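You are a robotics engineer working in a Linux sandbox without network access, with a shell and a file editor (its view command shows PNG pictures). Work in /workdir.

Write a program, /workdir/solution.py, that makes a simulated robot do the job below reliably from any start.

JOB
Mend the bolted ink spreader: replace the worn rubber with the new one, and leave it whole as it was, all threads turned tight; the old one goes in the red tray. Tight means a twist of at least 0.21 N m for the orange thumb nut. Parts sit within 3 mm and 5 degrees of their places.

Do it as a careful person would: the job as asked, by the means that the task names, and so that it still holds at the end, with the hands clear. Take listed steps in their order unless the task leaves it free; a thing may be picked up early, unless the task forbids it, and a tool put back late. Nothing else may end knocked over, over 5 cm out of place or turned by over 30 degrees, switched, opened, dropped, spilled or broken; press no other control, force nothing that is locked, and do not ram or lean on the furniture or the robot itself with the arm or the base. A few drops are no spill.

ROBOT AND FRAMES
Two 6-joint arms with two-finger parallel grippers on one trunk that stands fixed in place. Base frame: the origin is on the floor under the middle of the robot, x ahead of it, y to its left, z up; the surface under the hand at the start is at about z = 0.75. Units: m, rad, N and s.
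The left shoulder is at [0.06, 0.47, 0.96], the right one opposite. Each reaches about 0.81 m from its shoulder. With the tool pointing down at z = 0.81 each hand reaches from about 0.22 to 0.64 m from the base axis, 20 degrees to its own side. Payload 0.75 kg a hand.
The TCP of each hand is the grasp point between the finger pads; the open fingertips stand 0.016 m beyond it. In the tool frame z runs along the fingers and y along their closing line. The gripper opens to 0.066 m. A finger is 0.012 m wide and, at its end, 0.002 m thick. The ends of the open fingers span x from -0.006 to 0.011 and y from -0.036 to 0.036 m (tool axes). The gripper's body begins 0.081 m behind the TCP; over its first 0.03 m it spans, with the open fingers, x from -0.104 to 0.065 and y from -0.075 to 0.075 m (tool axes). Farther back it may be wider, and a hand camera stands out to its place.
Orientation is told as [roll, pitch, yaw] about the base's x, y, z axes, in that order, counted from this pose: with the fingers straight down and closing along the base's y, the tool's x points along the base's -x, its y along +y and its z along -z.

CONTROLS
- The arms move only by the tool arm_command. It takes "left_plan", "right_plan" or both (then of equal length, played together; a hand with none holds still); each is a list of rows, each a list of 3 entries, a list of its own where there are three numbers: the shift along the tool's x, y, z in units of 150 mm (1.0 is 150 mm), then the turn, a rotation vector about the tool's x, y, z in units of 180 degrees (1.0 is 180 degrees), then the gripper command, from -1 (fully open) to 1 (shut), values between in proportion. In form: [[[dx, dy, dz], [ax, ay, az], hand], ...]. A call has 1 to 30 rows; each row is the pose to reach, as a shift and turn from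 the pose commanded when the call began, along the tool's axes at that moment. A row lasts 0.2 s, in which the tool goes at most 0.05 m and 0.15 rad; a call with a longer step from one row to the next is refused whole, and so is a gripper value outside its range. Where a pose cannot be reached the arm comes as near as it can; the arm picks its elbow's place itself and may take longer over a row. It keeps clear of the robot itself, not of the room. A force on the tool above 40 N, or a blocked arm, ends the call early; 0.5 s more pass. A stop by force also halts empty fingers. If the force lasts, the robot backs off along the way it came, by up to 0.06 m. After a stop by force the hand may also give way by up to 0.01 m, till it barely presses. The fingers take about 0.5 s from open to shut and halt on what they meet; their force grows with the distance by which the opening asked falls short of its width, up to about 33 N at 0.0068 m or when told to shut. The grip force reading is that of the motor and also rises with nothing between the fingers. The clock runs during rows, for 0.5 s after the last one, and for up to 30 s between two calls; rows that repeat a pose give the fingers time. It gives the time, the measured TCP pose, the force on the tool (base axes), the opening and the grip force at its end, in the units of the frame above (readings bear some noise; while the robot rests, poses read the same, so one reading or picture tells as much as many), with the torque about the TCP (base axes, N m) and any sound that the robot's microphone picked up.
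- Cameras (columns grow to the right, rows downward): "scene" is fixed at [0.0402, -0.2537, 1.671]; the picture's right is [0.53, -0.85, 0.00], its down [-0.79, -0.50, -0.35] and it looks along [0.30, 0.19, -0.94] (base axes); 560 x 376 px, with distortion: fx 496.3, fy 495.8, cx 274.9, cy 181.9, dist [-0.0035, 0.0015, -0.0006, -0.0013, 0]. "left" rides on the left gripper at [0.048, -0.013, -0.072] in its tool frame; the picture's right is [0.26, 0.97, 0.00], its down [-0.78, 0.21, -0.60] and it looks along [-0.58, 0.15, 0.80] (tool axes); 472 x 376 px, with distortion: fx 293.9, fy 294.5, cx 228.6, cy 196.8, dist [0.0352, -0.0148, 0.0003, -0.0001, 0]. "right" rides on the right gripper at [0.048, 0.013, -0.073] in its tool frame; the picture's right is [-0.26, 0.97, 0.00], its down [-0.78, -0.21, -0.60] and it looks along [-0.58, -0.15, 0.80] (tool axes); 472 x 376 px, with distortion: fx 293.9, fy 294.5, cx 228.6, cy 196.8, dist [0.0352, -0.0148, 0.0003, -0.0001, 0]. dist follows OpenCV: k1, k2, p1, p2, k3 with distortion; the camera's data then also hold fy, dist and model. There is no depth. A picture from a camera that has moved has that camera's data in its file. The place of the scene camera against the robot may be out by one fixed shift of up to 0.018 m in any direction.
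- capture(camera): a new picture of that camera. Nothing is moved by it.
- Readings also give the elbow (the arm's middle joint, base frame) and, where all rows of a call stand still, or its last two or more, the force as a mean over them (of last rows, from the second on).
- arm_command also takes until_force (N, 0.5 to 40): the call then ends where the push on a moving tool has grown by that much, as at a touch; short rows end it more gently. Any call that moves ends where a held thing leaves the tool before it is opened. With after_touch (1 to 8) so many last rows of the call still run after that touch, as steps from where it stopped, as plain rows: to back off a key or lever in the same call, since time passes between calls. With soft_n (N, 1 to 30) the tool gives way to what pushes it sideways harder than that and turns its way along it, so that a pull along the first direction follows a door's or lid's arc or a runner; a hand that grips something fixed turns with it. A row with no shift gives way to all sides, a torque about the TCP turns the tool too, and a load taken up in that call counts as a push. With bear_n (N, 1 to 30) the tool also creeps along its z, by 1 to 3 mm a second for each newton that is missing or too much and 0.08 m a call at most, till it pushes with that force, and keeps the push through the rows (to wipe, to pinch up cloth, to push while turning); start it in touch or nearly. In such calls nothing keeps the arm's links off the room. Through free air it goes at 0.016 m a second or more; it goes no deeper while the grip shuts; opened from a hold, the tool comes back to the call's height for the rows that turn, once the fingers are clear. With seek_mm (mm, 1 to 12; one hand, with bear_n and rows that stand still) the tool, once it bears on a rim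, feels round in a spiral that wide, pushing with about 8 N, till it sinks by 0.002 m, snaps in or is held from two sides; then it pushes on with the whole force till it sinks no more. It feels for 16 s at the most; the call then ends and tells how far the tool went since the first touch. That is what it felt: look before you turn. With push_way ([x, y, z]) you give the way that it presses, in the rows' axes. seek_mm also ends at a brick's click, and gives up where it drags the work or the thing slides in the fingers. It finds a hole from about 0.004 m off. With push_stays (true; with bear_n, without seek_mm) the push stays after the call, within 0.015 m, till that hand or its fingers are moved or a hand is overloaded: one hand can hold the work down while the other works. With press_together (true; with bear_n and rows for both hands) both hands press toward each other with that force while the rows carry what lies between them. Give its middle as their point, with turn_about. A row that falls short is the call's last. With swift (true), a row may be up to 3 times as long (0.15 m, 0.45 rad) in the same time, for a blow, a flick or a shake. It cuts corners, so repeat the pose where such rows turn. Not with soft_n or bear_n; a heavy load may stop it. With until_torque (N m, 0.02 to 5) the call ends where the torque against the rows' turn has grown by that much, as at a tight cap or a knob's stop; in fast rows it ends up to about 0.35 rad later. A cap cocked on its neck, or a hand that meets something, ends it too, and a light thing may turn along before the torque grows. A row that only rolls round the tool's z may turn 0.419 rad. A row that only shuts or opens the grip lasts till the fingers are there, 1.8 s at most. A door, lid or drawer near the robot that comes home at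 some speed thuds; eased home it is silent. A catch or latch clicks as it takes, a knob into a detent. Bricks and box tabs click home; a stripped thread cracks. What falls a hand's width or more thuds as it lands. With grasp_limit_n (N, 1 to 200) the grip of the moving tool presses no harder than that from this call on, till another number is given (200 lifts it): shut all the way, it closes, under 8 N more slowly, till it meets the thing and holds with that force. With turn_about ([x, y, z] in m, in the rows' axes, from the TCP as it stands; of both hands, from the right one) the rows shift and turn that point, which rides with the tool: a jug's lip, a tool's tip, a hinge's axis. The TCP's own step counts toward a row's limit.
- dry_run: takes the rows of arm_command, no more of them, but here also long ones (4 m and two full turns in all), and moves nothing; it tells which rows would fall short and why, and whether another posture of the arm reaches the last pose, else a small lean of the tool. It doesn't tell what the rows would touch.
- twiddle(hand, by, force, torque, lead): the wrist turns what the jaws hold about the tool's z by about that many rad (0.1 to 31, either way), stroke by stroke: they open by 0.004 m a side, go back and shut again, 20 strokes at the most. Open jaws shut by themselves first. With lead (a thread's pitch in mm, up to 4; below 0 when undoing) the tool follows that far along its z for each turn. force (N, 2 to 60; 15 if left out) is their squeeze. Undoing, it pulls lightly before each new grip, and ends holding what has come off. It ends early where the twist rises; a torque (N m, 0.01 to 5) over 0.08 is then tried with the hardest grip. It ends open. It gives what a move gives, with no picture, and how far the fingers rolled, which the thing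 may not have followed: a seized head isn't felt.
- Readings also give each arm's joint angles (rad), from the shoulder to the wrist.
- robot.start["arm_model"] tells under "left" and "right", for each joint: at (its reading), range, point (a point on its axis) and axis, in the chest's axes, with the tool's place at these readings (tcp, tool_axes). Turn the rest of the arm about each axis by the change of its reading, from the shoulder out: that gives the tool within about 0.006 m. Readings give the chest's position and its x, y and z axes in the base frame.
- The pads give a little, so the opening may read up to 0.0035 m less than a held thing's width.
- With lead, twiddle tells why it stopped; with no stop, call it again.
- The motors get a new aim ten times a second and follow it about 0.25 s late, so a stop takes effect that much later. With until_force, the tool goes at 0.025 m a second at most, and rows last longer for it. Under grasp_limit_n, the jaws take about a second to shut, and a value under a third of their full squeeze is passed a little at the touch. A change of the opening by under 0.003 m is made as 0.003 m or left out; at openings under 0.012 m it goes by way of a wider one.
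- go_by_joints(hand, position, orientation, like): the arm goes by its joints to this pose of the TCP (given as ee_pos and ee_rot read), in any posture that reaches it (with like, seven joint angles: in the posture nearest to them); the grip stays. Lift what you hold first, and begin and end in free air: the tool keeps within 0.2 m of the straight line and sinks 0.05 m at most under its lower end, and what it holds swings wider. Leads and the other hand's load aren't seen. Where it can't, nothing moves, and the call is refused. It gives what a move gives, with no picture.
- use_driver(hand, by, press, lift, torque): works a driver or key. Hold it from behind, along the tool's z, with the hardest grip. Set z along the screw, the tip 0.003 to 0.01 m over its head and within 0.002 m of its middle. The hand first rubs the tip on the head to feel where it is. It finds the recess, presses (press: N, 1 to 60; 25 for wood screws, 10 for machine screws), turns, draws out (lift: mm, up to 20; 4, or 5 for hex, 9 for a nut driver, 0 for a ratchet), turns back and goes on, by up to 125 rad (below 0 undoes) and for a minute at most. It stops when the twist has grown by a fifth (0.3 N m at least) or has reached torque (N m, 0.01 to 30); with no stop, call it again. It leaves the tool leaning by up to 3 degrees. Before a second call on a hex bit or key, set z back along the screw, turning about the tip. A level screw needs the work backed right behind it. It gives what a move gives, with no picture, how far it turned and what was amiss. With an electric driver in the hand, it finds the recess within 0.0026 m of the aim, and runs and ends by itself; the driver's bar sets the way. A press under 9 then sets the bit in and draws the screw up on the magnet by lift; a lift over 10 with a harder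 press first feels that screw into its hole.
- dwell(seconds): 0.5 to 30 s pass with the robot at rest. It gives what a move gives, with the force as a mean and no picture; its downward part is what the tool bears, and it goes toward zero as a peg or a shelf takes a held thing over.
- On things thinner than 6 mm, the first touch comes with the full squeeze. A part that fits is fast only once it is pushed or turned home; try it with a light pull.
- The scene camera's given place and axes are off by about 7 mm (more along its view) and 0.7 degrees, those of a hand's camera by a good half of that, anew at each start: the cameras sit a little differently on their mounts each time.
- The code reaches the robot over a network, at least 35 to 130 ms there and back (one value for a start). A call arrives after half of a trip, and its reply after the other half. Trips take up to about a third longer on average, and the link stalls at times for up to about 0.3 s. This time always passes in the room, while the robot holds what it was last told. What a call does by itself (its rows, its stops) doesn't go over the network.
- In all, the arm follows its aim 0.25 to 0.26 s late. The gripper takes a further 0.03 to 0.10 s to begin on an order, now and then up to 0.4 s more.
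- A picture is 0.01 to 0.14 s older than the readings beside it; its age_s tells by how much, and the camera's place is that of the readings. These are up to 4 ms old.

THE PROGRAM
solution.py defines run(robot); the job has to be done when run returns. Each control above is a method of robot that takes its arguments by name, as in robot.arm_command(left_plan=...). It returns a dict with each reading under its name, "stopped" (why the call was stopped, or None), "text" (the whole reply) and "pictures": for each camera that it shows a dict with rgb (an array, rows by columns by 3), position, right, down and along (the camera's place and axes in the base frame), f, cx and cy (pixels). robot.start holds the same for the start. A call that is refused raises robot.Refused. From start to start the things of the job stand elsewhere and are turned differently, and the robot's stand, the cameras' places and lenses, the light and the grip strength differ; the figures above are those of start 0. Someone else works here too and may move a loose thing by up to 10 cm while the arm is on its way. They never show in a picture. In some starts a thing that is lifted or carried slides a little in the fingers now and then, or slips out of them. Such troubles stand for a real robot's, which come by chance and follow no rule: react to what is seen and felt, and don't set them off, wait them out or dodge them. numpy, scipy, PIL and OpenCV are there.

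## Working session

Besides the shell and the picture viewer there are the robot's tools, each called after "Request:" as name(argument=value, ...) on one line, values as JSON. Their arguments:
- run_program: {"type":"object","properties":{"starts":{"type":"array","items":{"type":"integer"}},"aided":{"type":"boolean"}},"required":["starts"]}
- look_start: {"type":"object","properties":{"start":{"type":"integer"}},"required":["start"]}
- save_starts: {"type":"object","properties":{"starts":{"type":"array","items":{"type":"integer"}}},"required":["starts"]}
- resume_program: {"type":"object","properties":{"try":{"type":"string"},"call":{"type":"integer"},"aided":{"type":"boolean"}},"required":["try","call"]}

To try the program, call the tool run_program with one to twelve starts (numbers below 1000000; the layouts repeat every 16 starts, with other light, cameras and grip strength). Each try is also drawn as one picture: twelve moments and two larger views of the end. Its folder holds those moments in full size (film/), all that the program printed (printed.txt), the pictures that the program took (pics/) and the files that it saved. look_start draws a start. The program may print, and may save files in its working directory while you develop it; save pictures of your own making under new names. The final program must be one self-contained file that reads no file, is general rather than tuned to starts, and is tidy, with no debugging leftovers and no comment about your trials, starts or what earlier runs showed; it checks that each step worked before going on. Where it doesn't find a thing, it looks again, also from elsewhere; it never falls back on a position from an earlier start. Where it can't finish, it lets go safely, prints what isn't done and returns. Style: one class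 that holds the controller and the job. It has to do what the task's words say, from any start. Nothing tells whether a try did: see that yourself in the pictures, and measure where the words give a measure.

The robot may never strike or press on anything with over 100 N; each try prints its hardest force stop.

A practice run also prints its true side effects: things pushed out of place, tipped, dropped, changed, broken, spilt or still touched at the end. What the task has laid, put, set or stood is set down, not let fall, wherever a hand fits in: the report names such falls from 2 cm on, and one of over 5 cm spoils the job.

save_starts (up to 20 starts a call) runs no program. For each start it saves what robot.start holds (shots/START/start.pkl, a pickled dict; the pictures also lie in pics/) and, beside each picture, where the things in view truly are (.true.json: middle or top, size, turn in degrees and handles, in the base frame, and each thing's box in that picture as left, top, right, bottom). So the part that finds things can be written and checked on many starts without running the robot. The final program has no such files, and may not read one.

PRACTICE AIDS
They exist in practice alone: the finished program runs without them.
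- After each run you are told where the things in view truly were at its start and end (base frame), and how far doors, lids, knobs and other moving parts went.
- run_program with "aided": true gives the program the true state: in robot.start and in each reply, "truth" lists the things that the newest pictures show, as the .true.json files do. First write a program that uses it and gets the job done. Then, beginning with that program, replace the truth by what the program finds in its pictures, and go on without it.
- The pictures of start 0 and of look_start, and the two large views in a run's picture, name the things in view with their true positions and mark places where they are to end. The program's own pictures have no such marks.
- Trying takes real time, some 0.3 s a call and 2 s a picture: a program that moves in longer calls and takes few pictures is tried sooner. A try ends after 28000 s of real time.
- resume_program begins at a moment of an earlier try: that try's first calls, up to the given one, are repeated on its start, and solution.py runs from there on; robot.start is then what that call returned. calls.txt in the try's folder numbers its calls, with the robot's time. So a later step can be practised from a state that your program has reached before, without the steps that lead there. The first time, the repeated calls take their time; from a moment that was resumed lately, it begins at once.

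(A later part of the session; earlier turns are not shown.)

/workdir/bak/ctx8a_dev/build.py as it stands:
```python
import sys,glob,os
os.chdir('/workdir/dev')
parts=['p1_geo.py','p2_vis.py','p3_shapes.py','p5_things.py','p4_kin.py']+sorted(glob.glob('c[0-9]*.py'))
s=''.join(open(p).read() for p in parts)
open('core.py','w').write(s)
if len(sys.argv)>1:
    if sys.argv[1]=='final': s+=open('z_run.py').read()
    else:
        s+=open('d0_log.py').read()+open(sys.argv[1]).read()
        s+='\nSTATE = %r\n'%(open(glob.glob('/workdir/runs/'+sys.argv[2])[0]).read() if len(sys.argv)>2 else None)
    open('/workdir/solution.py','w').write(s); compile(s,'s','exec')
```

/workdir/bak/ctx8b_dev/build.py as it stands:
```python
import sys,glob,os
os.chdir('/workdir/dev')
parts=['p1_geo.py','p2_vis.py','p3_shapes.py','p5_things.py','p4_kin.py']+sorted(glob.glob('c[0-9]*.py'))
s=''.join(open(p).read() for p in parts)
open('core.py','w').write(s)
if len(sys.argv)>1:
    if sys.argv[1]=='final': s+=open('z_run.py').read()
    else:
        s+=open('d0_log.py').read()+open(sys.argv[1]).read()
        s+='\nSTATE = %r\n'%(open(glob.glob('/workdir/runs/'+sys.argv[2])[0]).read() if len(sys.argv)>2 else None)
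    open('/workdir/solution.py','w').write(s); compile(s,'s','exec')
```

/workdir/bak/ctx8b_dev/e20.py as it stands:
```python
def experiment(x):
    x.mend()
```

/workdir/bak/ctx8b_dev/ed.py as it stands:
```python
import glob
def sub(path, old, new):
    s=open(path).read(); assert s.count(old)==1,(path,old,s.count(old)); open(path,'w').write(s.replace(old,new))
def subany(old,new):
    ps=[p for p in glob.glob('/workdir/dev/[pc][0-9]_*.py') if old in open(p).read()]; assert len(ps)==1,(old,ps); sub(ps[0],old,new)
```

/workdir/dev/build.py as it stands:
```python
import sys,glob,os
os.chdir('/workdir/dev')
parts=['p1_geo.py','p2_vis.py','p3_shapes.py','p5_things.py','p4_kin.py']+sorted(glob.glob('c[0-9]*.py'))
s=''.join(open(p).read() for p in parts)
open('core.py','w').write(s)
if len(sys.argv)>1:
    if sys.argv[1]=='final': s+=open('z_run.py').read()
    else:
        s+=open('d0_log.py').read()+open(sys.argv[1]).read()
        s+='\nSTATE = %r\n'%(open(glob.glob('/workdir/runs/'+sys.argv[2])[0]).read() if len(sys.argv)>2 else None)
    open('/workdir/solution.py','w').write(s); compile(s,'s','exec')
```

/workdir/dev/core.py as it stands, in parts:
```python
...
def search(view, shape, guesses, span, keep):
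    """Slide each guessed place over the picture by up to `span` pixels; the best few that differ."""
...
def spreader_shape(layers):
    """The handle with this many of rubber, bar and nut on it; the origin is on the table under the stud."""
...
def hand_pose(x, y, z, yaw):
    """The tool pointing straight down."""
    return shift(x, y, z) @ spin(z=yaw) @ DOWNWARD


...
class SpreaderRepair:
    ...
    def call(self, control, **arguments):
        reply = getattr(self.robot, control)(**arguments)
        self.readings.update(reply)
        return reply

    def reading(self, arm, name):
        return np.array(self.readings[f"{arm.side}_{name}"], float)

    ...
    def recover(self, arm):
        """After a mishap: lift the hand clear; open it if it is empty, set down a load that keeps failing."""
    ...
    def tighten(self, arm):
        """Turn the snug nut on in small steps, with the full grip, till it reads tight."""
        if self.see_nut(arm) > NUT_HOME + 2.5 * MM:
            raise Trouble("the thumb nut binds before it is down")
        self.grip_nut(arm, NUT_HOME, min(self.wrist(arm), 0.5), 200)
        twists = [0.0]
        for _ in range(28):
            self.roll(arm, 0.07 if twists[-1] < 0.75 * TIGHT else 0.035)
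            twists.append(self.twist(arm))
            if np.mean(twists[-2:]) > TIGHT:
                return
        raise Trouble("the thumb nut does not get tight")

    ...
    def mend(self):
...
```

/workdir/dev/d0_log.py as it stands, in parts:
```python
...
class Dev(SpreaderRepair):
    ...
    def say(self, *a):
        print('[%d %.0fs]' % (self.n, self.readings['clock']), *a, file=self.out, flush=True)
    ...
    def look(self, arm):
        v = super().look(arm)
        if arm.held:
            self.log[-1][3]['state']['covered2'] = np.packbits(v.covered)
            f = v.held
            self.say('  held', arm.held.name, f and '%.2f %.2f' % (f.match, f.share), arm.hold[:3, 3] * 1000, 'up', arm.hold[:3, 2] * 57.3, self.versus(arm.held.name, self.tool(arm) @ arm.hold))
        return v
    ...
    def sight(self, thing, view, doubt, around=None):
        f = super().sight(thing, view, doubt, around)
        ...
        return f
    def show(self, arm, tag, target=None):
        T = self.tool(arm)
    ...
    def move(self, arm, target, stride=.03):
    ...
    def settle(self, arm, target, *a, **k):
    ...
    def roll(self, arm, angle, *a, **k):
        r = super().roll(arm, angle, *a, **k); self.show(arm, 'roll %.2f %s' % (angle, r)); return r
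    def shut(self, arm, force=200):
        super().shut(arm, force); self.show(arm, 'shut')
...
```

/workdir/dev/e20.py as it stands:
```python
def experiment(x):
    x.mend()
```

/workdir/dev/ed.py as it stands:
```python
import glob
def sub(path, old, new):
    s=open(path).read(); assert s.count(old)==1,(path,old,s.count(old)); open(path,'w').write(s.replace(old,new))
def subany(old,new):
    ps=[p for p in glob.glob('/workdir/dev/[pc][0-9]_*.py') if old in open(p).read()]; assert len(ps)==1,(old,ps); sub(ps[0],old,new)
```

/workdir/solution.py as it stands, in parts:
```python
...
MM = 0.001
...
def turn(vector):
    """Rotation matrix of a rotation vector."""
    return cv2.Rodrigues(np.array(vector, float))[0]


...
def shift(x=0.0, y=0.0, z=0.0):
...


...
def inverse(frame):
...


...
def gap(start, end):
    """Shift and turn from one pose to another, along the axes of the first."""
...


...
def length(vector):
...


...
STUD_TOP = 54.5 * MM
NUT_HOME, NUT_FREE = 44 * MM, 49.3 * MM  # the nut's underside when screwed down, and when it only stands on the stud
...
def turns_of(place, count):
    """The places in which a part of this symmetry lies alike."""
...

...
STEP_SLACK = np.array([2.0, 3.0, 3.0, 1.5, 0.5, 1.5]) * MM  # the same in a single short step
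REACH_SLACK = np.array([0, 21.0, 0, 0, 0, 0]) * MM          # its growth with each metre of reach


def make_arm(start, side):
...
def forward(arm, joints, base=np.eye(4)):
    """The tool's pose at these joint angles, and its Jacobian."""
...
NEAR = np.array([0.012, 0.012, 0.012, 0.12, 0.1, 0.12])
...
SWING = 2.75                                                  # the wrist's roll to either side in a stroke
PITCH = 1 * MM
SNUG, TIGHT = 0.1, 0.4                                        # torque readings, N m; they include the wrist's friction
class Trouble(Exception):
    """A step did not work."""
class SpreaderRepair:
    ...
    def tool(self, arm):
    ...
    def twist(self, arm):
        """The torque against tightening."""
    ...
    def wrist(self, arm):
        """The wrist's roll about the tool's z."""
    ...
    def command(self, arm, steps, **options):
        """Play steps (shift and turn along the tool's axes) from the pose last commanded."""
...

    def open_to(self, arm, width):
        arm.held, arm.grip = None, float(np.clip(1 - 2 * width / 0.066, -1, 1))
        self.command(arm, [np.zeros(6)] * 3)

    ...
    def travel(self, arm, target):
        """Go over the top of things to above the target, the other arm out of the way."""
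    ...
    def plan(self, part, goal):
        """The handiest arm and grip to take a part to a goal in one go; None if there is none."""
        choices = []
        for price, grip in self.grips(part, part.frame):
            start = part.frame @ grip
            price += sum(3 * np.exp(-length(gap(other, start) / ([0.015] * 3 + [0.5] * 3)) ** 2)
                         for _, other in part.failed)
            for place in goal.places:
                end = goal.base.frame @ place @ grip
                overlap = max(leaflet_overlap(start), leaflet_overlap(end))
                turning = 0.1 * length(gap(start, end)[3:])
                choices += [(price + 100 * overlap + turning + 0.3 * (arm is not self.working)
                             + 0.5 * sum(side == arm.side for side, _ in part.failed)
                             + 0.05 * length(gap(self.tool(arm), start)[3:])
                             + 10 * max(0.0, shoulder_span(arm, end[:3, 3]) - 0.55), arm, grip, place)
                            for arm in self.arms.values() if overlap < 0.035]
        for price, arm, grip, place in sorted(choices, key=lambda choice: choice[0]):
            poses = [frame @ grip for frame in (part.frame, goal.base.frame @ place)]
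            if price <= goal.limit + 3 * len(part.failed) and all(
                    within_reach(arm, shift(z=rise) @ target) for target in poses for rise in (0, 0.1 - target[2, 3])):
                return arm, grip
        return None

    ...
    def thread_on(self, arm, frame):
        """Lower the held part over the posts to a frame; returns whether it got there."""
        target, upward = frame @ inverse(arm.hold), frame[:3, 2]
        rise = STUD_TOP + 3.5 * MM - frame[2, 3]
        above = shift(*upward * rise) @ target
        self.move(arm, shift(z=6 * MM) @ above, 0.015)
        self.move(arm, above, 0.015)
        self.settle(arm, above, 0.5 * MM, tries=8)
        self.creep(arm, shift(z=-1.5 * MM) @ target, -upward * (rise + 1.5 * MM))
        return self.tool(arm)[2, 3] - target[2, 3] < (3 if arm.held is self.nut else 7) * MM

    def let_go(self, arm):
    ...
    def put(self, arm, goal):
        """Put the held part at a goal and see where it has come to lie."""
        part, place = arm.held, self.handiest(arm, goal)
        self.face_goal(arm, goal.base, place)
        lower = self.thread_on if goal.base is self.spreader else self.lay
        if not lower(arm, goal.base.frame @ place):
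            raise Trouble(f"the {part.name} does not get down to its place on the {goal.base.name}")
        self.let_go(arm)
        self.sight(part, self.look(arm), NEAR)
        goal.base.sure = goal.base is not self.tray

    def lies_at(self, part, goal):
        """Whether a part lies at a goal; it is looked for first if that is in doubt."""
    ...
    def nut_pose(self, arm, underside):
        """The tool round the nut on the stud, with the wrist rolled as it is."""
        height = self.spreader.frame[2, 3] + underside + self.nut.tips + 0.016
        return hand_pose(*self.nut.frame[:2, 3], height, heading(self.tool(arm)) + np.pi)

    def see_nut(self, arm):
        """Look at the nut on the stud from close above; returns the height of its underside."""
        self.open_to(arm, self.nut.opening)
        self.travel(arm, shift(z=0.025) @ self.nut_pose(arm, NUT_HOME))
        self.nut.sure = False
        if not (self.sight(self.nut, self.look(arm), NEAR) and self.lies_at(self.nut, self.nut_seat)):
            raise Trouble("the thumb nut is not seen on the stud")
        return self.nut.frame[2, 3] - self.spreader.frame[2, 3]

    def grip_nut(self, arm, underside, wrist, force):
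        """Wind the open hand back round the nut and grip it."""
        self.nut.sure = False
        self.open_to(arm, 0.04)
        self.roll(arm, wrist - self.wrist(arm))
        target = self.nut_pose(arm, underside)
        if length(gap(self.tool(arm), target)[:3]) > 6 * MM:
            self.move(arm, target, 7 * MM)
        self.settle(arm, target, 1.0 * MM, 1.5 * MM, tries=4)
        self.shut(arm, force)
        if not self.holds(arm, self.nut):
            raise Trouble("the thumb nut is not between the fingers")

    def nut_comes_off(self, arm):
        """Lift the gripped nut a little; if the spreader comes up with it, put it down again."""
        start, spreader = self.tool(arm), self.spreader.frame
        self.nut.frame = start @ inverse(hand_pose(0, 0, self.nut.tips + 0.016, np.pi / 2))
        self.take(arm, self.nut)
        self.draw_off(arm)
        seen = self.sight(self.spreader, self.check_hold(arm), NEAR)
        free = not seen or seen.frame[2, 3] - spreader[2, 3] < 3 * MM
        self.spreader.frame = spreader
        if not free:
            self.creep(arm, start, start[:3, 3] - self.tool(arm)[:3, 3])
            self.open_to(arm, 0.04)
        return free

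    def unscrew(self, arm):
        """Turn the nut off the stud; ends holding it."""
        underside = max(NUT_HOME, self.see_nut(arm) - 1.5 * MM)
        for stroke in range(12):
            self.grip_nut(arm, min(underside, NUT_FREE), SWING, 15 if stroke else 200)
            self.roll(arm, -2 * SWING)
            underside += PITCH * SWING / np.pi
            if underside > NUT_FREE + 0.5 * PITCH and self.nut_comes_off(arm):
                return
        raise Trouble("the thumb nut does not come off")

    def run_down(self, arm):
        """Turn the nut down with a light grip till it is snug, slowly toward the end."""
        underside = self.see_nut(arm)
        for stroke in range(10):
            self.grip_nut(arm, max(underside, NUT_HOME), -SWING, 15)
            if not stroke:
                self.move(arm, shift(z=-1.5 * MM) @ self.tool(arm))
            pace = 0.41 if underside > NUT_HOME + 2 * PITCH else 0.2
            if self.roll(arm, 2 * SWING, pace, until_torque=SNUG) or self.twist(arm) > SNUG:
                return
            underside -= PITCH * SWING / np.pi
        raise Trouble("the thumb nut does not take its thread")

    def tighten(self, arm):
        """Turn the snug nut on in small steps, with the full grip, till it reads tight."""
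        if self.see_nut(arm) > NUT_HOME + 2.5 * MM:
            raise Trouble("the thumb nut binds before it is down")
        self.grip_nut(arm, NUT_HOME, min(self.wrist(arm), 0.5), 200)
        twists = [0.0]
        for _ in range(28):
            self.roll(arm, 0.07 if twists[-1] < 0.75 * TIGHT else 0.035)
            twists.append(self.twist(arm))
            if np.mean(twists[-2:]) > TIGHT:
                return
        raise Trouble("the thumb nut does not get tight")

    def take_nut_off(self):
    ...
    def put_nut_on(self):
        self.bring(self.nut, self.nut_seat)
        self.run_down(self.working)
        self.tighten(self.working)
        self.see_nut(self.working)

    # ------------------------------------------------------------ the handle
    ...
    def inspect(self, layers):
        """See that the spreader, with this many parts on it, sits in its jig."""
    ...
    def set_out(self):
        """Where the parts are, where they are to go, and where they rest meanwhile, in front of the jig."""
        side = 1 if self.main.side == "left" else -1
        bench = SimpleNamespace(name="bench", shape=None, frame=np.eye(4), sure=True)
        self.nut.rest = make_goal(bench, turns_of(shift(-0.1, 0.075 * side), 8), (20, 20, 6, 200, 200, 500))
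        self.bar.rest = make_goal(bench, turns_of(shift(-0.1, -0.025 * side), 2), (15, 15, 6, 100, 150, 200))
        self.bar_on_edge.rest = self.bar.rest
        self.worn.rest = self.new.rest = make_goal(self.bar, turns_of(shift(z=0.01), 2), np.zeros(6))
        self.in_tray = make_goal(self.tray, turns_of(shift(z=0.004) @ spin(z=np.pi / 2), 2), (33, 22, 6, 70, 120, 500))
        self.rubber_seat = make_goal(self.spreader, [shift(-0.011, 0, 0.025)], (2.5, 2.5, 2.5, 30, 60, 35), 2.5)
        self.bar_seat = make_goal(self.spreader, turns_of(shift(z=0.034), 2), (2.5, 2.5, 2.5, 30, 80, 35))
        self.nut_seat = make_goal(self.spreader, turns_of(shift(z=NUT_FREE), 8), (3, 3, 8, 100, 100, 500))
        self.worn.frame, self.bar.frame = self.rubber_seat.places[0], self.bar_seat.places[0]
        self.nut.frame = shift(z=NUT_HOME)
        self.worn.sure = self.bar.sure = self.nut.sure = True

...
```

```bash
cd /workdir/dev; cat > /tmp/fix1.py <<'EOF'
import sys; sys.path.insert(0,'/workdir/dev')
from ed import *
subany('''    def open_to(self, arm, width):''','''    def bear(self, arm, sign):
        """Begin (+1) or cease (-1) to bear lightly on what the hand grips, with the shoulder alone."""
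        joints = self.joints(arm)
        frame, jacobian = forward(arm, joints)
        lean = -sign * np.sign(jacobian[2, 1]) * BEARING
        self.command(arm, [gap(frame, forward(arm, joints + part * lean)[0]) for part in (1 / 3, 2 / 3, 1)])

    def open_to(self, arm, width):''')
subany('''REACH_SLACK = np.array([0, 21.0, 0, 0, 0, 0]) * MM          # its growth with each metre of reach
''','''REACH_SLACK = np.array([0, 21.0, 0, 0, 0, 0]) * MM          # its growth with each metre of reach
BEARING = np.array([0, 27.0, 0, 0, 0, 0]) * MM              # leads the shoulder past its dead band to a light push
''')
subany('''        return self.tool(arm)[2, 3] - target[2, 3] < (3 if arm.held is self.nut else 7) * MM
''','''        return self.tool(arm)[2, 3] - target[2, 3] < 7 * MM
''')
subany('''        lower = self.thread_on if goal.base is self.spreader else self.lay
''','''        lower = self.start_nut if goal is self.nut_seat else self.thread_on if goal.base is self.spreader else self.lay
''')
subany('''                             + 0.5 * sum(side == arm.side for side, _ in part.failed)
''','''                             + 0.5 * sum(side == arm.side for side, _ in part.failed)
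                             + (part is self.nut and arm is not self.main)
''')
subany('''        height = self.spreader.frame[2, 3] + underside + self.nut.tips + 0.016
''','''        height = self.spreader.frame[2, 3] + max(underside, NUT_HOME + 2 * MM) + self.nut.tips + 0.016
''')
subany('''        self.open_to(arm, self.nut.opening)
        self.travel(arm, shift(z=0.025) @ self.nut_pose(arm, NUT_HOME))
        self.nut.sure = False
        if not (self.sight(self.nut, self.look(arm), NEAR) and self.lies_at(self.nut, self.nut_seat)):
            raise Trouble("the thumb nut is not seen on the stud")
        return self.nut.frame[2, 3] - self.spreader.frame[2, 3]
''','''        self.open_to(arm, self.nut.opening)
        for attempt in range(2):
            self.travel(arm, shift(z=0.023) @ self.nut_pose(arm, NUT_HOME))
            self.nut.sure = False
            if not (self.sight(self.nut, self.look(arm), NEAR) and self.lies_at(self.nut, self.nut_seat)):
                raise Trouble("the thumb nut is not seen on the stud")
            x, y, z = (inverse(self.spreader.frame) @ self.nut.frame)[:3, 3]
            if attempt or length((x, y)) < 4 * MM and z < STUD_TOP - 1.5 * MM:
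                return z
            self.inspect(3)
''')
subany('''        self.open_to(arm, 0.04)
        self.roll(arm, wrist - self.wrist(arm))
''','''        self.open_to(arm, 0.04)
        if self.tool(arm)[2, 3] < self.nut_pose(arm, NUT_HOME)[2, 3] - 2 * MM:
            self.settle(arm, self.nut_pose(arm, NUT_FREE), 2 * MM, 2.5 * MM, tries=3)
        self.roll(arm, wrist - self.wrist(arm))
''')
subany('''    def nut_comes_off(self, arm):''','''    def stroke(self, arm, angle, pace=0.41, **options):
        """Turn the gripped nut, bearing on it so that the hand cannot ride up; returns whether the twist stopped it."""
        self.bear(arm, 1)
        stopped = self.roll(arm, angle, pace, **options)
        if not stopped:
            self.bear(arm, -1)
        return stopped

    def nut_comes_off(self, arm):''')
subany('''            self.roll(arm, -2 * SWING)
''','''            self.stroke(arm, -2 * SWING)
''')
subany('''    def run_down(self, arm):''','''    def start_nut(self, arm, frame):
        """Lower the held nut over the stud and wind it back; if it is then down on the thread, give it a first turn."""
        self.thread_on(arm, frame)
        self.bear(arm, 1)
        self.roll(arm, -SWING - self.wrist(arm))
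        x, y, z = (self.tool(arm) @ arm.hold)[:3, 3]
        down = z < (NUT_FREE + STUD_TOP) / 2 and length((x, y) - frame[:2, 3]) < 4 * MM
        if down:
            self.roll(arm, 2 * SWING)
        self.bear(arm, -1)
        return down

    def run_down(self, arm):''')
subany('''        for stroke in range(10):
            self.grip_nut(arm, max(underside, NUT_HOME), -SWING, 15)
            if not stroke:
                self.move(arm, shift(z=-1.5 * MM) @ self.tool(arm))
            pace = 0.41 if underside > NUT_HOME + 2 * PITCH else 0.2
            if self.roll(arm, 2 * SWING, pace, until_torque=SNUG) or self.twist(arm) > SNUG:
''','''        for _ in range(10):
            self.grip_nut(arm, underside, -SWING, 15)
            pace = 0.41 if underside > NUT_HOME + 2 * PITCH else 0.2
            if self.stroke(arm, 2 * SWING, pace, until_torque=SNUG) or self.twist(arm) > SNUG:
''')
subany('''        twists = [0.0]
''','''        self.bear(arm, 1)
        twists = [0.0]
''')
subany('''            if np.mean(twists[-2:]) > TIGHT:
                return
''','''            if np.mean(twists[-2:]) > TIGHT:
                self.bear(arm, -1)
                return
''')
subany('''        self.run_down(self.working)
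        self.tighten(self.working)
        self.see_nut(self.working)
''','''        self.run_down(self.main)
        self.tighten(self.main)
        self.see_nut(self.main)
''')
subany('''turns_of(shift(z=NUT_FREE), 8), (3, 3, 8, 100, 100, 500))''','''turns_of(shift(z=NUT_FREE), 8), (11, 11, 15, 300, 300, 500))''')
sub('/workdir/dev/d0_log.py','''    def shut(self, arm, force=200):''','''    def bear(self, arm, sign):
        super().bear(arm, sign); self.show(arm, 'bear %+d' % sign)
    def start_nut(self, arm, frame):
        r = super().start_nut(arm, frame); self.say('START_NUT', r, (self.tool(arm) @ arm.hold)[:3, 3] * 1000); return r
    def shut(self, arm, force=200):''')
EOF
python3 /tmp/fix1.py && python3 build.py final && awk 'length>120' /workdir/solution.py; sed -n 290,313p ../runs/034_start135/calls.txt | tr '\n' ';'; cat ../runs/034_start135/printed.txt; grep -n "def experiment" -A40 ../runs/038_start135/solution.py | cut -c1-200
```

```text
290 573.8 s capture;291 577.7 s arm_command;292 577.8 s capture;293 579.3 s arm_command;294 581.3 s arm_command;295 582.9 s arm_command;296 584.4 s arm_command;297 585.8 s arm_command;298 587.2 s arm_command;299 588.7 s arm_command;300 590.1 s arm_command;301 590.1 s capture;302 592.5 s arm_command;303 595.6 s arm_command;304 595.7 s capture;305 597.6 s arm_command;306 597.7 s capture;307 600.3 s arm_command;308 601.8 s arm_command;309 603.2 s arm_command;310 604.6 s arm_command;311 606.0 s arm_command;312 607.4 s arm_command;313 608.9 s arm_command;Mishap: the left arm was stopped: stopped in row 15 (left hand): the held thing left the tool; the commanded pose is now the measured one
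Mishap: the clamp bar does not get down to its place on the spreader
Mishap: the thumb nut is not where it was
Mishap: the thumb nut is not where it was
Mishap: the thumb nut is nowhere to be seen
Mishap: the thumb nut is not where it was
Mishap: the thumb nut is not where it was
Mishap: the thumb nut is not where it was
Mishap: the thumb nut is nowhere to be seen
Mishap: the thumb nut is nowhere to be seen
Mishap: the thumb nut is nowhere to be seen
Mishap: the thumb nut is nowhere to be seen
Mishap: the thumb nut is nowhere to be seen
Mishap: the thumb nut is nowhere to be seen
Not done: screw the thumb nut on tight; check the whole spreader
1548:def experiment(x):
1549-    arm = x.arms['left']
1550-    def tell(tag):
1551-        r = x.call('capture', camera='left')
1552-        T = {t['name']: t for t in r['truth']}
1553-        print(tag, 'tool', x.read_pose(arm)[:3, 3] * 1e3, 'w %.1f' % (x.width(arm) * 1e3), x.reading(arm, 'contact_force'), [(np.array(T[n]['centre']) * 1e3, T[n]['tilt']) for n in ('orange thumb
1554-    def go(rows, **o):
1555-        r = x.call('arm_command', left_plan=[[[0, 0, s[2] / .15], [0, 0, s[5] / np.pi], arm.grip] for s in rows], **o)
1556-        print(o, r['stopped'], '|', ' / '.join(l for l in r['text'].split('\n') if l and not l.startswith(('left_', 'right_', 'chest', 'clock', 'left joints'))))
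1557-    arm.grip = 1.0
1558-    go([np.zeros(6)] * 3, bear_n=5, seek_mm=3); tell('seek1')
1559-    go([np.zeros(6)] * 3, bear_n=5, seek_mm=3); tell('seek2')
1560-    w = x.wrist(arm); print('wrist', w)
1561-    n = int(abs(-2.75 - w) / .41) + 1
1562-    go([np.r_[np.zeros(5), (-2.75 - w) * (i + 1) / n] for i in range(n)], bear_n=3); tell('back')
1563-    for k in range(2):
1564-        go([np.r_[np.zeros(5), 5.5 * (i + 1) / 14] for i in range(14)], bear_n=3, until_torque=.1); tell('stroke')
1565-        x.open_to(arm, .04); tell('open')
1566-        go([np.r_[np.zeros(5), -5.5 * (i + 1) / 14] for i in range(14)]); tell('back')
1567-        x.shut(arm, 15); tell('shut')
1568-
1569-STATE = None
```

```bash
cd /workdir/dev; cat > e28.py <<'EOF'
def experiment(x):
    arm = x.arms['left']; x.working = arm
    x.nut_seat.leeway = np.array((11, 11, 15, 300, 300, 500)) * MM
    x.spreader.shape = spreader_shape(2)
    arm.grip, arm.held, arm.goal, arm.misses = 1.0, x.nut, x.nut_seat, 0
    arm.hold = inverse(hand_pose(0, 0, 0.0193, np.pi / 2))
    x.look(arm); x.show(arm, 'start')
    def tell(tag):
        r = x.call('capture', camera='left')
        T = {t['name']: t for t in r['truth']}
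        print(tag, (x.tool(arm) @ arm.hold)[:3, 3] * 1e3, x.reading(arm, 'contact_force'), [(np.array(T[n]['centre']) * 1e3, T[n]['tilt']) for n in ('orange thumb nut',) if n in T])
    tell('before')
    x.bear(arm, 1); tell('bear')
    x.roll(arm, -SWING - x.wrist(arm)); tell('back')
    z = (x.tool(arm) @ arm.hold)[2, 3]
    x.bear(arm, -1); tell('cease')
    x.recover(arm)
    x.mend()
EOF
python3 build.py e28.py '035_start135/state_s09*'
```

```text
(no output)
```

Request:
resume_program(try="034_start135", call=313, aided=true)

```text
start 135: the program ran to its end; ended at 809 s after 124 calls; force stops 0; side effects: none; picture: runs/040_start135/film.png
truly, at the start (base frame, m): new rubber middle [0.396, 0.272, 0.77], turned 68.0 degrees; clamp bar middle [0.455, 0.04, 0.789], turned -90.0 degrees; orange thumb nut middle [0.455, 0.04, 0.802], turned -90.0 degrees; worn rubber middle [0.444, 0.04, 0.779], turned -90.0 degrees; red tray top [0.436, -0.19, 0.754], turned -72.0 degrees; red tray middle [0.436, -0.19, 0.764], turned -72.0 degrees; spreader handle middle [0.486, 0.04, 0.783], turned -90.0 degrees; spreader jig middle [0.475, 0.04, 0.762], turned -90.0 degrees; spares board middle [0.436, 0.278, 0.758], turned -91.0 degrees; spreader leaflet middle [0.685, 0.01, 0.883], turned -90.0 degrees
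truly, at the end (base frame, m): new rubber middle [0.445, 0.039, 0.779], turned -90.0 degrees; clamp bar middle [0.456, 0.039, 0.789], turned -90.0 degrees; orange thumb nut middle [0.456, 0.039, 0.802], turned -150.0 degrees; worn rubber middle [0.436, -0.189, 0.758], turned -162.0 degrees; cardboard sheet middle [0.425, -0.54, 0.752], turned -90.0 degrees; spares board middle [0.436, 0.278, 0.758], turned -91.0 degrees; rubber band middle [0.508, -0.381, 0.751], turned -90.0 degrees; rubber band middle [0.53, -0.455, 0.754], turned -90.0 degrees; rubber band middle [0.532, -0.451, 0.752], turned -90.0 degrees; rubber band middle [0.539, -0.45, 0.755], turned -90.0 degrees; rubber band middle [0.538, -0.449, 0.751], turned -90.0 degrees; cardboard disc middle [0.533, -0.51, 0.751], turned -90.0 degrees; cord offcut middle [0.561, -0.382, 0.752]; jar lid middle [0.614, -0.426, 0.813], turned -90.0 degrees; cloth scrap middle [0.576, 0.458, 0.751], its own corners [[0.549, 0.504, 0.751], [0.554, 0.441, 0.751], [0.593, 0.414, 0.751], [0.613, 0.474, 0.751]], 100% lying open; cardboard disc middle [0.572, -0.485, 0.751], turned -90.0 degrees
before [ 3.19 -3.26 54.48] [ 0.5 -1.3  2.4] [(array([458.,  37., 812.]), 1)]
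bear [ 2.75 -3.35 53.63] [-3.9  4.1  7.4] [(array([458.,  37., 812.]), 2)]
back [ 3.85 -3.81 53.09] [ 3.9 -5.1 10.2] [(array([459.,  37., 811.]), 6)]
cease [ 3.07 -3.14 52.75] [ 5.  -6.2  3.1] [(array([458.,  38., 811.]), 6)]
The spreader is mended and the worn rubber lies in the red tray.
calls 339 clock 809.1 real 551
```

```bash
cd /workdir/dev; cut -c1-190 ../runs/040_start135/dev.txt | grep -v "joints allow"
```

```text
[216 609s]   held thumb nut 0.95 0.77 [-1.28  0.24 19.07] up [ -0.08  -0.16 -57.3 ] err [ 0.22 -0.16  0.48] tilt 1
[216 609s] start l [ 3.47 -4.33 73.57] q6 -2.44 F [ 0.5 -1.3  2.4] M [ 0.02  0.02 -0.01] w 26.8 13.0
[218 610s] bear +1 l [ 3.09 -4.44 72.71] q6 -2.44 F [-3.9  4.1  7.4] M [ 0.   -0.02  0.  ] w 26.6 12.2
[220 611s] roll -0.31 None l [ 4.52 -4.73 72.17] q6 -2.74 F [ 3.9 -5.1 10.2] M [0.11 0.05 0.  ] w 26.4 15.7
[222 613s] bear -1 l [ 3.79 -4.09 71.83] q6 -2.75 F [ 5.  -6.2  3.1] M [0.11 0.09 0.03] w 26.4 15.1
[225 616s]    trace (-1.0 -0.3 3.1)
[225 616s] creep [ 5. -4. 77.] None l [-1.02 -0.26  3.09  1.27  1.94 -1.13] q6 -2.74 F [-2.2  0.9 -1.9] M [-0.03 -0.03  0.  ] w 26.4 15.6
[226 618s] move [ 4. -4. 89.] l [ 0.53  0.62 -4.37  3.55 -0.45  0.12] q6 -2.75 F [ 4.  -5.7 -0.3] M [ 0.09  0.08 -0.05] w 26.4 15.3
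[227 619s] move [-44.  18. 147.] l [ 0.49  0.37  2.74 -1.71 -2.54  1.46] q6 -2.48 F [-1.   1.4 -1.8] M [-0.05 -0.09 -0.01] w 26.4 15.6
[228 619s]   held thumb nut 0.95 0.78 [-2.79  0.42 17.99] up [  5.91  -1.26 -56.98] err [0.02 0.15 0.93] tilt 7
[228 619s]   sight spreader 0.75 0.33 0.93 [ 0.99 -1.71  1.45] [-0.17 -0.05 -0.52] err [-0.04 -0.89  1.78] tilt 0
[229 622s] move [ 1. -2. 82.] l [-0.56  1.83 -0.63  1.34  2.23  5.86] q6 -2.45 F [-1.   1.6 -1.3] M [-0.1  -0.03 -0.01] w 26.4 15.0
[230 624s] move [ 1. -2. 76.] l [ 0.01  0.04 -0.04  0.71  1.87 -1.88] q6 -2.44 F [-2.9  3.3 -1.1] M [-0.06 -0.06  0.02] w 26.4 15.8
[230 624s] settle x0 l [ 0.01  0.04 -0.04  0.71  1.87 -1.88] q6 -2.44 F [-2.9  3.3 -1.1] M [-0.06 -0.06  0.02] w 26.4 15.8
[234 629s]    trace (1.6 -2.3 6.0) (0.9 -1.2 5.3) (-0.8 -0.4 4.9) (-1.1 0.6 0.9)
[234 629s] creep [ 1. -2. 67.] None l [-1.13  0.61  0.88  1.76  1.24 -0.08] q6 -2.45 F [-1.   0.5  3.3] M [0.09 0.05 0.02] w 26.4 15.3
[235 630s] bear +1 l [ 0.02 -2.03 68.06] q6 -2.45 F [-6.7  6.8  9.3] M [-0.03 -0.09  0.01] w 26.4 15.0
[236 631s] roll -0.30 None l [ 0.7  -3.82 67.36] q6 -2.72 F [ 1.4 -1.3  8.6] M [ 0.08  0.01 -0.15] w 25.6 12.9
[237 635s] roll 5.50 None l [ 1.57 -0.2  62.87] q6 2.74 F [ 0.9 -0.8  2.6] M [-0.01  0.09 -0.02] w 25.2 16.7
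[238 636s] bear -1 l [ 1.28  0.07 63.78] q6 2.75 F [ 3.1 -1.9 -3.6] M [ 0.02  0.13 -0.01] w 25.2 15.6
[238 636s] START_NUT True [-1.06 -0.87 45.74]
[240 639s] move [ 0. -1. 88.] l [ 0.23 -0.92  0.63 -5.86 -2.71 -1.15] q6 2.74 F [ 5.7 -5.8  0. ] M [0.07 0.09 0.  ] w 44.2 0.1
[241 639s]   sight thumb nut 0.83 0.83 1.00 [-0.34 -0.02 49.37] [ 0.18  0.81 92.87] err [ 0.75 -0.96  0.37] tilt 0
[243 642s] move [-0. -0. 89.] l [-1.63 -0.95  3.38 -4.33  1.57 -7.39] q6 2.72 F [-3.6  3.3 -1.4] M [-0.02 -0.05 -0.02] w 44.2 0.1
[244 642s]   sight thumb nut 0.81 0.81 1.00 [-0.53  0.33 49.18] [-0.05  0.17 93.12] err [ 0.48 -0.65  0.18] tilt 0
[246 647s] roll -5.47 None l [-1.24 -0.37 93.42] q6 -2.75 F [ 3.4 -4.   0.4] M [0.1  0.06 0.04] w 40.2 0.1
[247 649s] move [-1.  0. 68.] l [-0.01  0.01 -0.98  0.59  4.14  4.81] q6 -2.75 F [-0.1  1.5 -1.7] M [-0.05 -0.01 -0.02] w 40.2 0.1
[247 649s] settle x0 l [-0.01  0.01 -0.98  0.59  4.14  4.81] q6 -2.75 F [-0.1  1.5 -1.7] M [-0.05 -0.01 -0.02] w 40.2 0.1
[248 651s] shut l [-0.45  0.22 67.4 ] q6 -2.75 F [-0.3  0.1  0.5] M [0.   0.   0.01] w 25.2 12.6
[249 652s] bear +1 l [-0.29  0.06 67.13] q6 -2.75 F [-1.9  2.   9.5] M [0.16 0.13 0.02] w 25.2 12.6
[250 656s] roll 5.50 None l [-0.23 -0.22 65.92] q6 2.74 F [-2.3  2.3  5.6] M [ 0.2  -0.08  0.05] w 25.2 12.6
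[251 658s] bear -1 l [-0.16 -0.18 65.97] q6 2.75 F [ 2.4 -4.4 -1. ] M [-0.01 -0.07  0.  ] w 25.2 12.6
[253 660s] settle x1 l [-0.36  1.   -0.06  2.65  3.31  0.35] q6 2.75 F [-2.3  3.6 -1.2] M [-0.05 -0.02  0.02] w 40.2 0.0
[254 664s] roll -5.50 None l [ 0.35  0.22 74.46] q6 -2.74 F [-1.   1.2  0. ] M [0.07 0.1  0.01] w 40.2 0.1
[255 665s] move [-1.  0. 67.] l [-0.8   0.14 -2.32  0.26  4.33  2.8 ] q6 -2.75 F [-2.8  3.2 -0.6] M [-0.07 -0.06 -0.03] w 40.2 0.1
[257 668s] settle x2 l [ 0.2   0.17 -0.6   0.39  0.28  2.75] q6 -2.75 F [-3.3  4.5 -1.1] M [-0.08 -0.04  0.  ] w 40.2 0.1
[258 670s] shut l [-0.27  0.37 67.91] q6 -2.75 F [-3.7  3.2  0.2] M [-0.04 -0.05 -0.03] w 25.2 12.4
[259 671s] bear +1 l [ 0.21 -0.25 67.48] q6 -2.75 F [-0.9  0.3  7.8] M [ 0.09  0.3  -0.01] w 25.4 13.3
[260 675s] roll 5.50 None l [ 0.37 -0.73 66.45] q6 2.75 F [-0.9  0.4  9.3] M [0.07 0.19 0.05] w 25.2 12.7
[261 676s] bear -1 l [ 0.33 -0.59 67.01] q6 2.75 F [ 5.3 -5.4  3.2] M [0.14 0.15 0.  ] w 25.2 12.9
[263 681s] roll -5.50 None l [-1.04  1.19 64.94] q6 -2.74 F [-2.7  2.5 -0.9] M [-0.08 -0.05 -0.01] w 40.2 0.1
[264 682s] settle x1 l [ 0.7  -0.62 -0.17 -1.75 -4.05  3.49] q6 -2.75 F [ 3.3 -4.8 -0.7] M [-0.02  0.06  0.  ] w 40.2 0.0
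[265 684s] shut l [-0.18  0.05 68.71] q6 -2.75 F [-1.2  1.4  0.4] M [0.01 0.04 0.02] w 25.2 13.0
[266 686s] bear +1 l [ 0.38 -0.59 68.6 ] q6 -2.74 F [ 1.1  0.1 12.5] M [ 0.18  0.16 -0.01] w 25.4 12.5
[267 692s] roll 5.50 None l [ 0.14 -0.88 67.38] q6 2.74 F [-3.6  4.7  8.4] M [-0.09  0.04  0.04] w 25.2 12.1
[268 693s] bear -1 l [ 0.02 -0.48 67.6 ] q6 2.75 F [ 0.3  1.6 -0.1] M [-0.15 -0.09 -0.01] w 25.2 12.9
[270 698s] roll -5.50 None l [ 0.35 -0.86 69.66] q6 -2.74 F [-1.5  3.  -0.8] M [-0.02  0.06 -0.02] w 40.2 0.0
[272 701s] settle x2 l [ 0.11 -0.19  1.42 -0.38 -0.97  0.05] q6 -2.74 F [-4.2  4.3 -0.9] M [-0.07 -0.08  0.  ] w 40.2 0.0
[273 703s] shut l [-0.01 -0.06 68.3 ] q6 -2.74 F [-0.8  0.7  0.4] M [ 0.07  0.07 -0.01] w 25.2 12.7
[274 704s] bear +1 l [ 0.26 -0.52 67.92] q6 -2.74 F [-7.   6.8  7.6] M [-0.12 -0.12  0.02] w 25.4 13.3
[275 710s] roll 5.50 None l [-0.11 -0.79 66.66] q6 2.75 F [-2.5  1.6  7. ] M [-0.03  0.1   0.04] w 25.2 12.5
[276 712s] bear -1 l [-0.07 -0.59 66.84] q6 2.75 F [ 4.1 -3.4  0.1] M [ 0.02  0.06 -0.04] w 25.2 12.9
[278 716s] roll -5.50 None l [-0.11  0.12 64.2 ] q6 -2.74 F [ 5.  -5.6 -0.3] M [0.08 0.08 0.03] w 40.2 0.1
[282 722s] settle x4 l [-0.42 -0.44 -0.53 -3.07  1.14  3.  ] q6 -2.74 F [ 3.3 -3.1  0.7] M [0.07 0.05 0.01] w 40.2 0.0
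[283 724s] shut l [-0.76  1.1  63.29] q6 -2.74 F [0.  0.1 0. ] M [-0.02  0.   -0.01] w 25.4 12.3
[284 725s] bear +1 l [-0.62  0.94 63.06] q6 -2.74 F [-6.1  6.8  5.8] M [-0.09 -0.2   0.01] w 25.4 12.8
[285 731s] roll 5.50 None l [-1.28  0.02 62.16] q6 2.76 F [-2.4  2.4  6.4] M [ 0.05 -0.21  0.01] w 25.2 12.7
[286 732s] bear -1 l [-1.27  0.01 62.36] q6 2.76 F [ 0.6 -2.2 -0.6] M [-0.01 -0.09  0.01] w 25.2 12.8
[289 737s] settle x2 l [-0.29  0.15  0.6   2.54  1.9   2.56] q6 2.76 F [ 0.  -0.5 -1.6] M [-0.02 -0.04  0.  ] w 40.2 0.1
[290 740s] roll -5.51 None l [-0.44  0.37 70.68] q6 -2.74 F [ 4.1 -4.4 -0.7] M [ 0.07  0.08 -0.01] w 40.2 0.1
[292 743s] settle x2 l [-0.29  0.59 -0.52  0.39  1.15  1.95] q6 -2.74 F [ 4.3 -4.1 -1.1] M [ 0.02  0.03 -0.04] w 40.2 0.1
[293 745s] shut l [-1.1   1.7  66.37] q6 -2.74 F [-0.4  1.4  0.4] M [-0.14 -0.09 -0.03] w 25.2 15.8
[294 746s] bear +1 l [-0.56  1.28 65.94] q6 -2.74 F [ 1.8 -2.7 11.2] M [0.16 0.15 0.01] w 25.2 15.9
[295 752s] roll 5.50 None l [-1.13  0.06 65.1 ] q6 2.74 F [-4.4  3.4  5.9] M [-0.22 -0.1   0.12] w 25.2 16.1
[296 754s] bear -1 l [-1.24  0.1  65.16] q6 2.75 F [ 4.9 -5.8  3.4] M [0.28 0.06 0.09] w 25.2 16.0
[298 759s] roll -5.51 None l [-0.49 -0.21 66.82] q6 -2.75 F [ 4.8 -4.9 -0.6] M [0.06 0.08 0.03] w 40.2 0.0
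[298 759s] settle x0 l [ 0.04 -0.54  0.36 -0.14  1.29  0.  ] q6 -2.75 F [ 4.8 -4.9 -0.6] M [0.06 0.08 0.03] w 40.2 0.0
[299 761s] shut l [-0.31 -0.14 66.79] q6 -2.75 F [ 2.5 -2.  -1.1] M [0.03 0.   0.01] w 25.2 12.3
[300 762s] bear +1 l [-0.12 -0.14 66.63] q6 -2.75 F [-4.4  5.3  4.7] M [-0.14 -0.16  0.  ] w 25.2 13.0
[301 763s] roll 5.50 stopped in row 2 (left hand): the torque grew by the amount asked; the commanded pose is now the measured one l [-0.43 -0.27 66.79] q6 -2.70 F [-3.5  4.4 -0.1] M [-0.13 
[303 766s] move [-1. -0. 86.] l [-0.6   0.81 -2.88  5.71  5.31  3.72] q6 -2.72 F [-3.1  4.4 -0.8] M [-0.09 -0.05 -0.01] w 44.2 0.0
[304 767s] move [-1.  0. 89.] l [ 1.07 -0.51 -3.56  1.46 -1.75  2.29] q6 -2.72 F [ 6.3 -5.9 -0.5] M [0.04 0.08 0.02] w 44.2 0.1
[305 767s]   sight thumb nut 0.91 0.91 1.00 [ 0.19 -1.43 44.26] [ 0.2  -0.36 88.01] err [ 0.17 -0.48  0.26] tilt 0
[307 770s] roll -0.00 None l [-0.07  0.5  86.21] q6 -2.72 F [ 0.7 -0.6 -2.4] M [-0.07 -0.06  0.  ] w 40.2 0.0
[308 771s] move [ 0. -1. 66.] l [-0.62  0.2   4.8  -6.64 -2.46 -0.26] q6 -2.72 F [-2.1  3.2 -0.5] M [-0.03 -0.03 -0.04] w 40.2 0.0
[312 777s] settle x4 l [-0.17  0.33 -0.46  0.92  2.04 -0.35] q6 -2.72 F [ 1.8 -1.9 -0.4] M [ 0.03  0.06 -0.01] w 40.2 0.0
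[313 778s] shut l [ 0.05 -1.07 65.99] q6 -2.72 F [ 2.2 -1.7  1.3] M [ 0.07  0.11 -0.02] w 24.8 33.5
[314 780s] bear +1 l [-0.03 -1.06 65.51] q6 -2.72 F [-6.2  6.4  9.1] M [-0.22 -0.15 -0.04] w 24.8 33.0
[315 780s] roll 0.07 None l [ 0.13 -1.16 65.46] q6 -2.67 F [ 1.3 -1.3 12.8] M [0.19 0.15 0.07] w 24.8 33.0
[316 781s] roll 0.07 None l [ 0.15 -1.09 65.53] q6 -2.60 F [-1.3  1.  11.5] M [0.17 0.06 0.07] w 24.8 33.2
[317 782s] roll 0.07 None l [ 0.21 -1.3  65.46] q6 -2.53 F [ 1.5 -1.6 14.8] M [0.2  0.29 0.06] w 24.8 32.9
[318 783s] roll 0.07 None l [ 0.37 -1.26 65.57] q6 -2.46 F [-1.4  1.1 12.6] M [0.15 0.17 0.05] w 24.8 32.9
[319 784s] roll 0.07 None l [ 0.36 -1.11 65.38] q6 -2.39 F [ 2.3 -2.4 13.8] M [0.26 0.23 0.07] w 24.8 33.2
[320 784s] roll 0.07 None l [ 0.19 -1.07 65.61] q6 -2.34 F [-5.3  6.2  7.8] M [-0.08 -0.21  0.25] w 24.8 33.3
[321 785s] roll 0.07 None l [ 0.42 -1.11 65.51] q6 -2.27 F [-2.7  1.   9.6] M [0.12 0.01 0.24] w 24.8 32.8
[322 786s] roll 0.07 None l [ 0.58 -1.3  65.61] q6 -2.18 F [ 2.5 -3.  12.6] M [0.22 0.24 0.1 ] w 24.8 32.6
[323 787s] roll 0.07 None l [ 0.37 -1.14 65.5 ] q6 -2.12 F [-2.2  2.8  6.8] M [-0.15 -0.06  0.16] w 24.8 32.4
[324 788s] roll 0.07 None l [ 0.48 -1.25 65.49] q6 -2.05 F [ 2.1 -2.9 13.2] M [0.24 0.25 0.17] w 24.8 33.3
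[325 789s] roll 0.07 None l [ 0.45 -1.09 65.47] q6 -2.00 F [-4.6  5.6  8.5] M [-0.05 -0.15  0.41] w 24.8 33.0
[326 790s] roll 0.04 None l [ 0.72 -1.25 65.56] q6 -1.96 F [ 1.  -0.2 10.8] M [0.11 0.13 0.25] w 24.8 33.0
[327 790s] roll 0.07 None l [ 0.24 -1.17 65.41] q6 -1.90 F [-5.7  5.7  9.6] M [-0.11  0.05  0.39] w 24.8 33.1
[328 791s] roll 0.04 None l [ 0.88 -1.31 65.31] q6 -1.84 F [ 1.4 -2.2 13.6] M [0.28 0.29 0.21] w 24.8 32.6
[329 792s] roll 0.07 None l [ 0.65 -1.33 65.34] q6 -1.81 F [-0.3  0.3  8.2] M [0.11 0.17 0.57] w 25.0 33.4
[330 793s] roll 0.04 None l [ 0.6  -1.13 65.18] q6 -1.74 F [ 0.3  0.1 13. ] M [0.22 0.12 0.32] w 25.0 33.1
[331 794s] bear -1 l [ 0.43 -0.89 65.82] q6 -1.74 F [ 0.  -0.1  0.3] M [-0.34 -0.09  0.23] w 25.0 33.2
[333 797s] move [ 1. -1. 86.] l [-1.07  0.11 -3.93  8.7   5.65 -3.93] q6 -1.71 F [ 2.  -3.  -1.1] M [-0.01  0.04 -0.05] w 44.0 0.0
[334 799s] move [ 0. -1. 89.] l [-0.1   0.1   1.44 -3.66 -2.55 -3.41] q6 -1.71 F [0.1 1.  0.1] M [-0.03 -0.02 -0.01] w 44.0 0.2
[335 799s]   sight thumb nut 0.86 0.86 1.00 [ 0.43 -0.89 44.17] [ -0.4    0.19 125.37] err [-0.6   0.15  0.17] tilt 0
[335 799s] MARK s10
[336 804s] move [ -4.  27. 133.] l [-0.69  0.16 -0.95  1.8   3.71  0.83] q6 0.48 F [-1.1  0.8 -0.9] M [-0.08 -0.1   0.02] w 44.0 0.1
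[337 804s]   sight spreader 0.83 0.67 1.00 [ 1.01 -0.63  0.39] [ 0.18  0.44 -0.33] err [0.26 0.09 0.45] tilt 0
[337 804s] MARK s11
[339 809s] move [-147.  400.  237.] l [ -2.5   -1.86   0.47 -24.38 -10.17  -0.53] q6 0.37 F [-1.4  0.2 -0.6] M [-0.01 -0.02 -0.02] w 44.0 0.1
[339 809s] MARK s12
```

```bash
cd /workdir/dev; cat > t52.py <<'EOF'
import glob,re,sys
for f in sorted(glob.glob('/workdir/runs/%s*/dev.txt'%sys.argv[1])):
    L=open(f).read().split('\n'); out=[]
    for l in L:
        m=re.search(r'roll 0\.0[47] None (\w) \[[^\]]*\] q6 (\S+) F \[([^\]]*)\] M \[([^\]]*)\]',l)
        if m: out.append((float(m.group(2)),float(m.group(4).split()[2])))
    if out: print(f.split('/')[-2], 'turn %.2f'%(out[-1][0]-out[0][0]),' '.join('%d'%round(b*100) for a,b in out))
EOF
python3 t52.py '0[234]' | tail -60
```

```text
021_start22 turn 0.46 14 17 21 24 25 24 39 40 45
021_start29 turn 0.39 17 19 27 27 31 39 37 41 41
021_start34 turn 0.43 12 23 20 24 33 36 33 35 42 40
021_start38 turn 0.44 11 14 20 30 31 29 39 38 40 44
021_start46 turn 0.53 17 15 18 15 21 27 36 28 42 46
021_start59 turn 0.06 38 39 44
021_start60 turn 0.77 15 22 26 28 23 12 15 19 11 16 25 39 46
021_start71 turn 0.84 14 6 20 31 32 36 33 39 34 29 8 21 20 -1 24 42 50
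021_start74 turn 0.46 17 24 26 27 30 38 29 47 41
022_start39 turn 0.68 15 21 23 32 30 25 6 11 24 37 36 41 41
024_start32 turn 0.40 22 22 24 26 33 35 38 40 41
024_start35 turn 0.29 22 20 26 33 33 40 41
024_start36 turn 0.67 19 20 23 29 29 19 7 20 31 34 37 41 42
024_start37 turn 0.81 17 22 19 29 27 28 21 16 13 26 34 38 38 41 44
026_start44 turn 0.46 13 15 24 26 28 36 31 37 38 43
027_start33 turn 0.37 17 19 13 27 29 39 42
028_start42 turn 0.43 13 16 21 24 31 30 34 39 42
029_start112 turn 0.98 15 20 23 26 32 32 33 35 30 33 39 41 35 35 33 26 13 16 30 48 47
029_start113 turn 0.39 26 20 6 10 13 38 41 50
029_start115 turn 0.57 17 21 27 35 30 26 12 31 15 43 39
029_start116 turn 0.41 8 7 5 21 23 25 42 43
029_start118 turn 0.66 17 11 9 16 20 21 30 33 33 35 34 40 39 58
029_start119 turn 1.09 14 8 3 4 6 11 21 16 3 22 8 5 7 9 9 38 39 42
031_start114 turn 0.43 18 20 22 30 31 33 36 32 42 40
032_start117 turn 0.57 11 18 15 18 28 31 30 32 35 35 41 40
035_start135 turn 0.58 3 16 19 8 24 26 31 36 36 38 37 41 49
040_start135 turn 0.93 7 7 6 5 7 25 24 10 16 17 41 25 39 21 57 32
```

```bash
cd /workdir/dev; cat > /tmp/fix2.py <<'EOF'
import sys; sys.path.insert(0,'/workdir/dev')
from ed import *
subany('max(underside, NUT_HOME + 2 * MM)','max(underside, NUT_HOME + 3 * MM)')
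subany('shift(z=0.023) @ self.nut_pose','shift(z=0.022) @ self.nut_pose')
subany('self.nut_pose(arm, NUT_HOME)[2, 3] - 2 * MM:','self.nut_pose(arm, NUT_HOME)[2, 3] - 2.5 * MM:')
subany('''        for _ in range(28):
            self.roll(arm, 0.07 if twists[-1] < 0.75 * TIGHT else 0.035)
''','''        for _ in range(32):
            self.roll(arm, 0.07 if max(twists[-2:]) < 0.75 * TIGHT else 0.035)
''')
subany('''            if np.mean(twists[-2:]) > TIGHT:''','''            if np.mean(twists[-2:]) > TIGHT or twists[-1] > 1.2 * TIGHT:''')
EOF
python3 /tmp/fix2.py && python3 build.py e20.py; cp -r /workdir/dev /workdir/bak/ctx10a_dev
```

```text
(no output)
```

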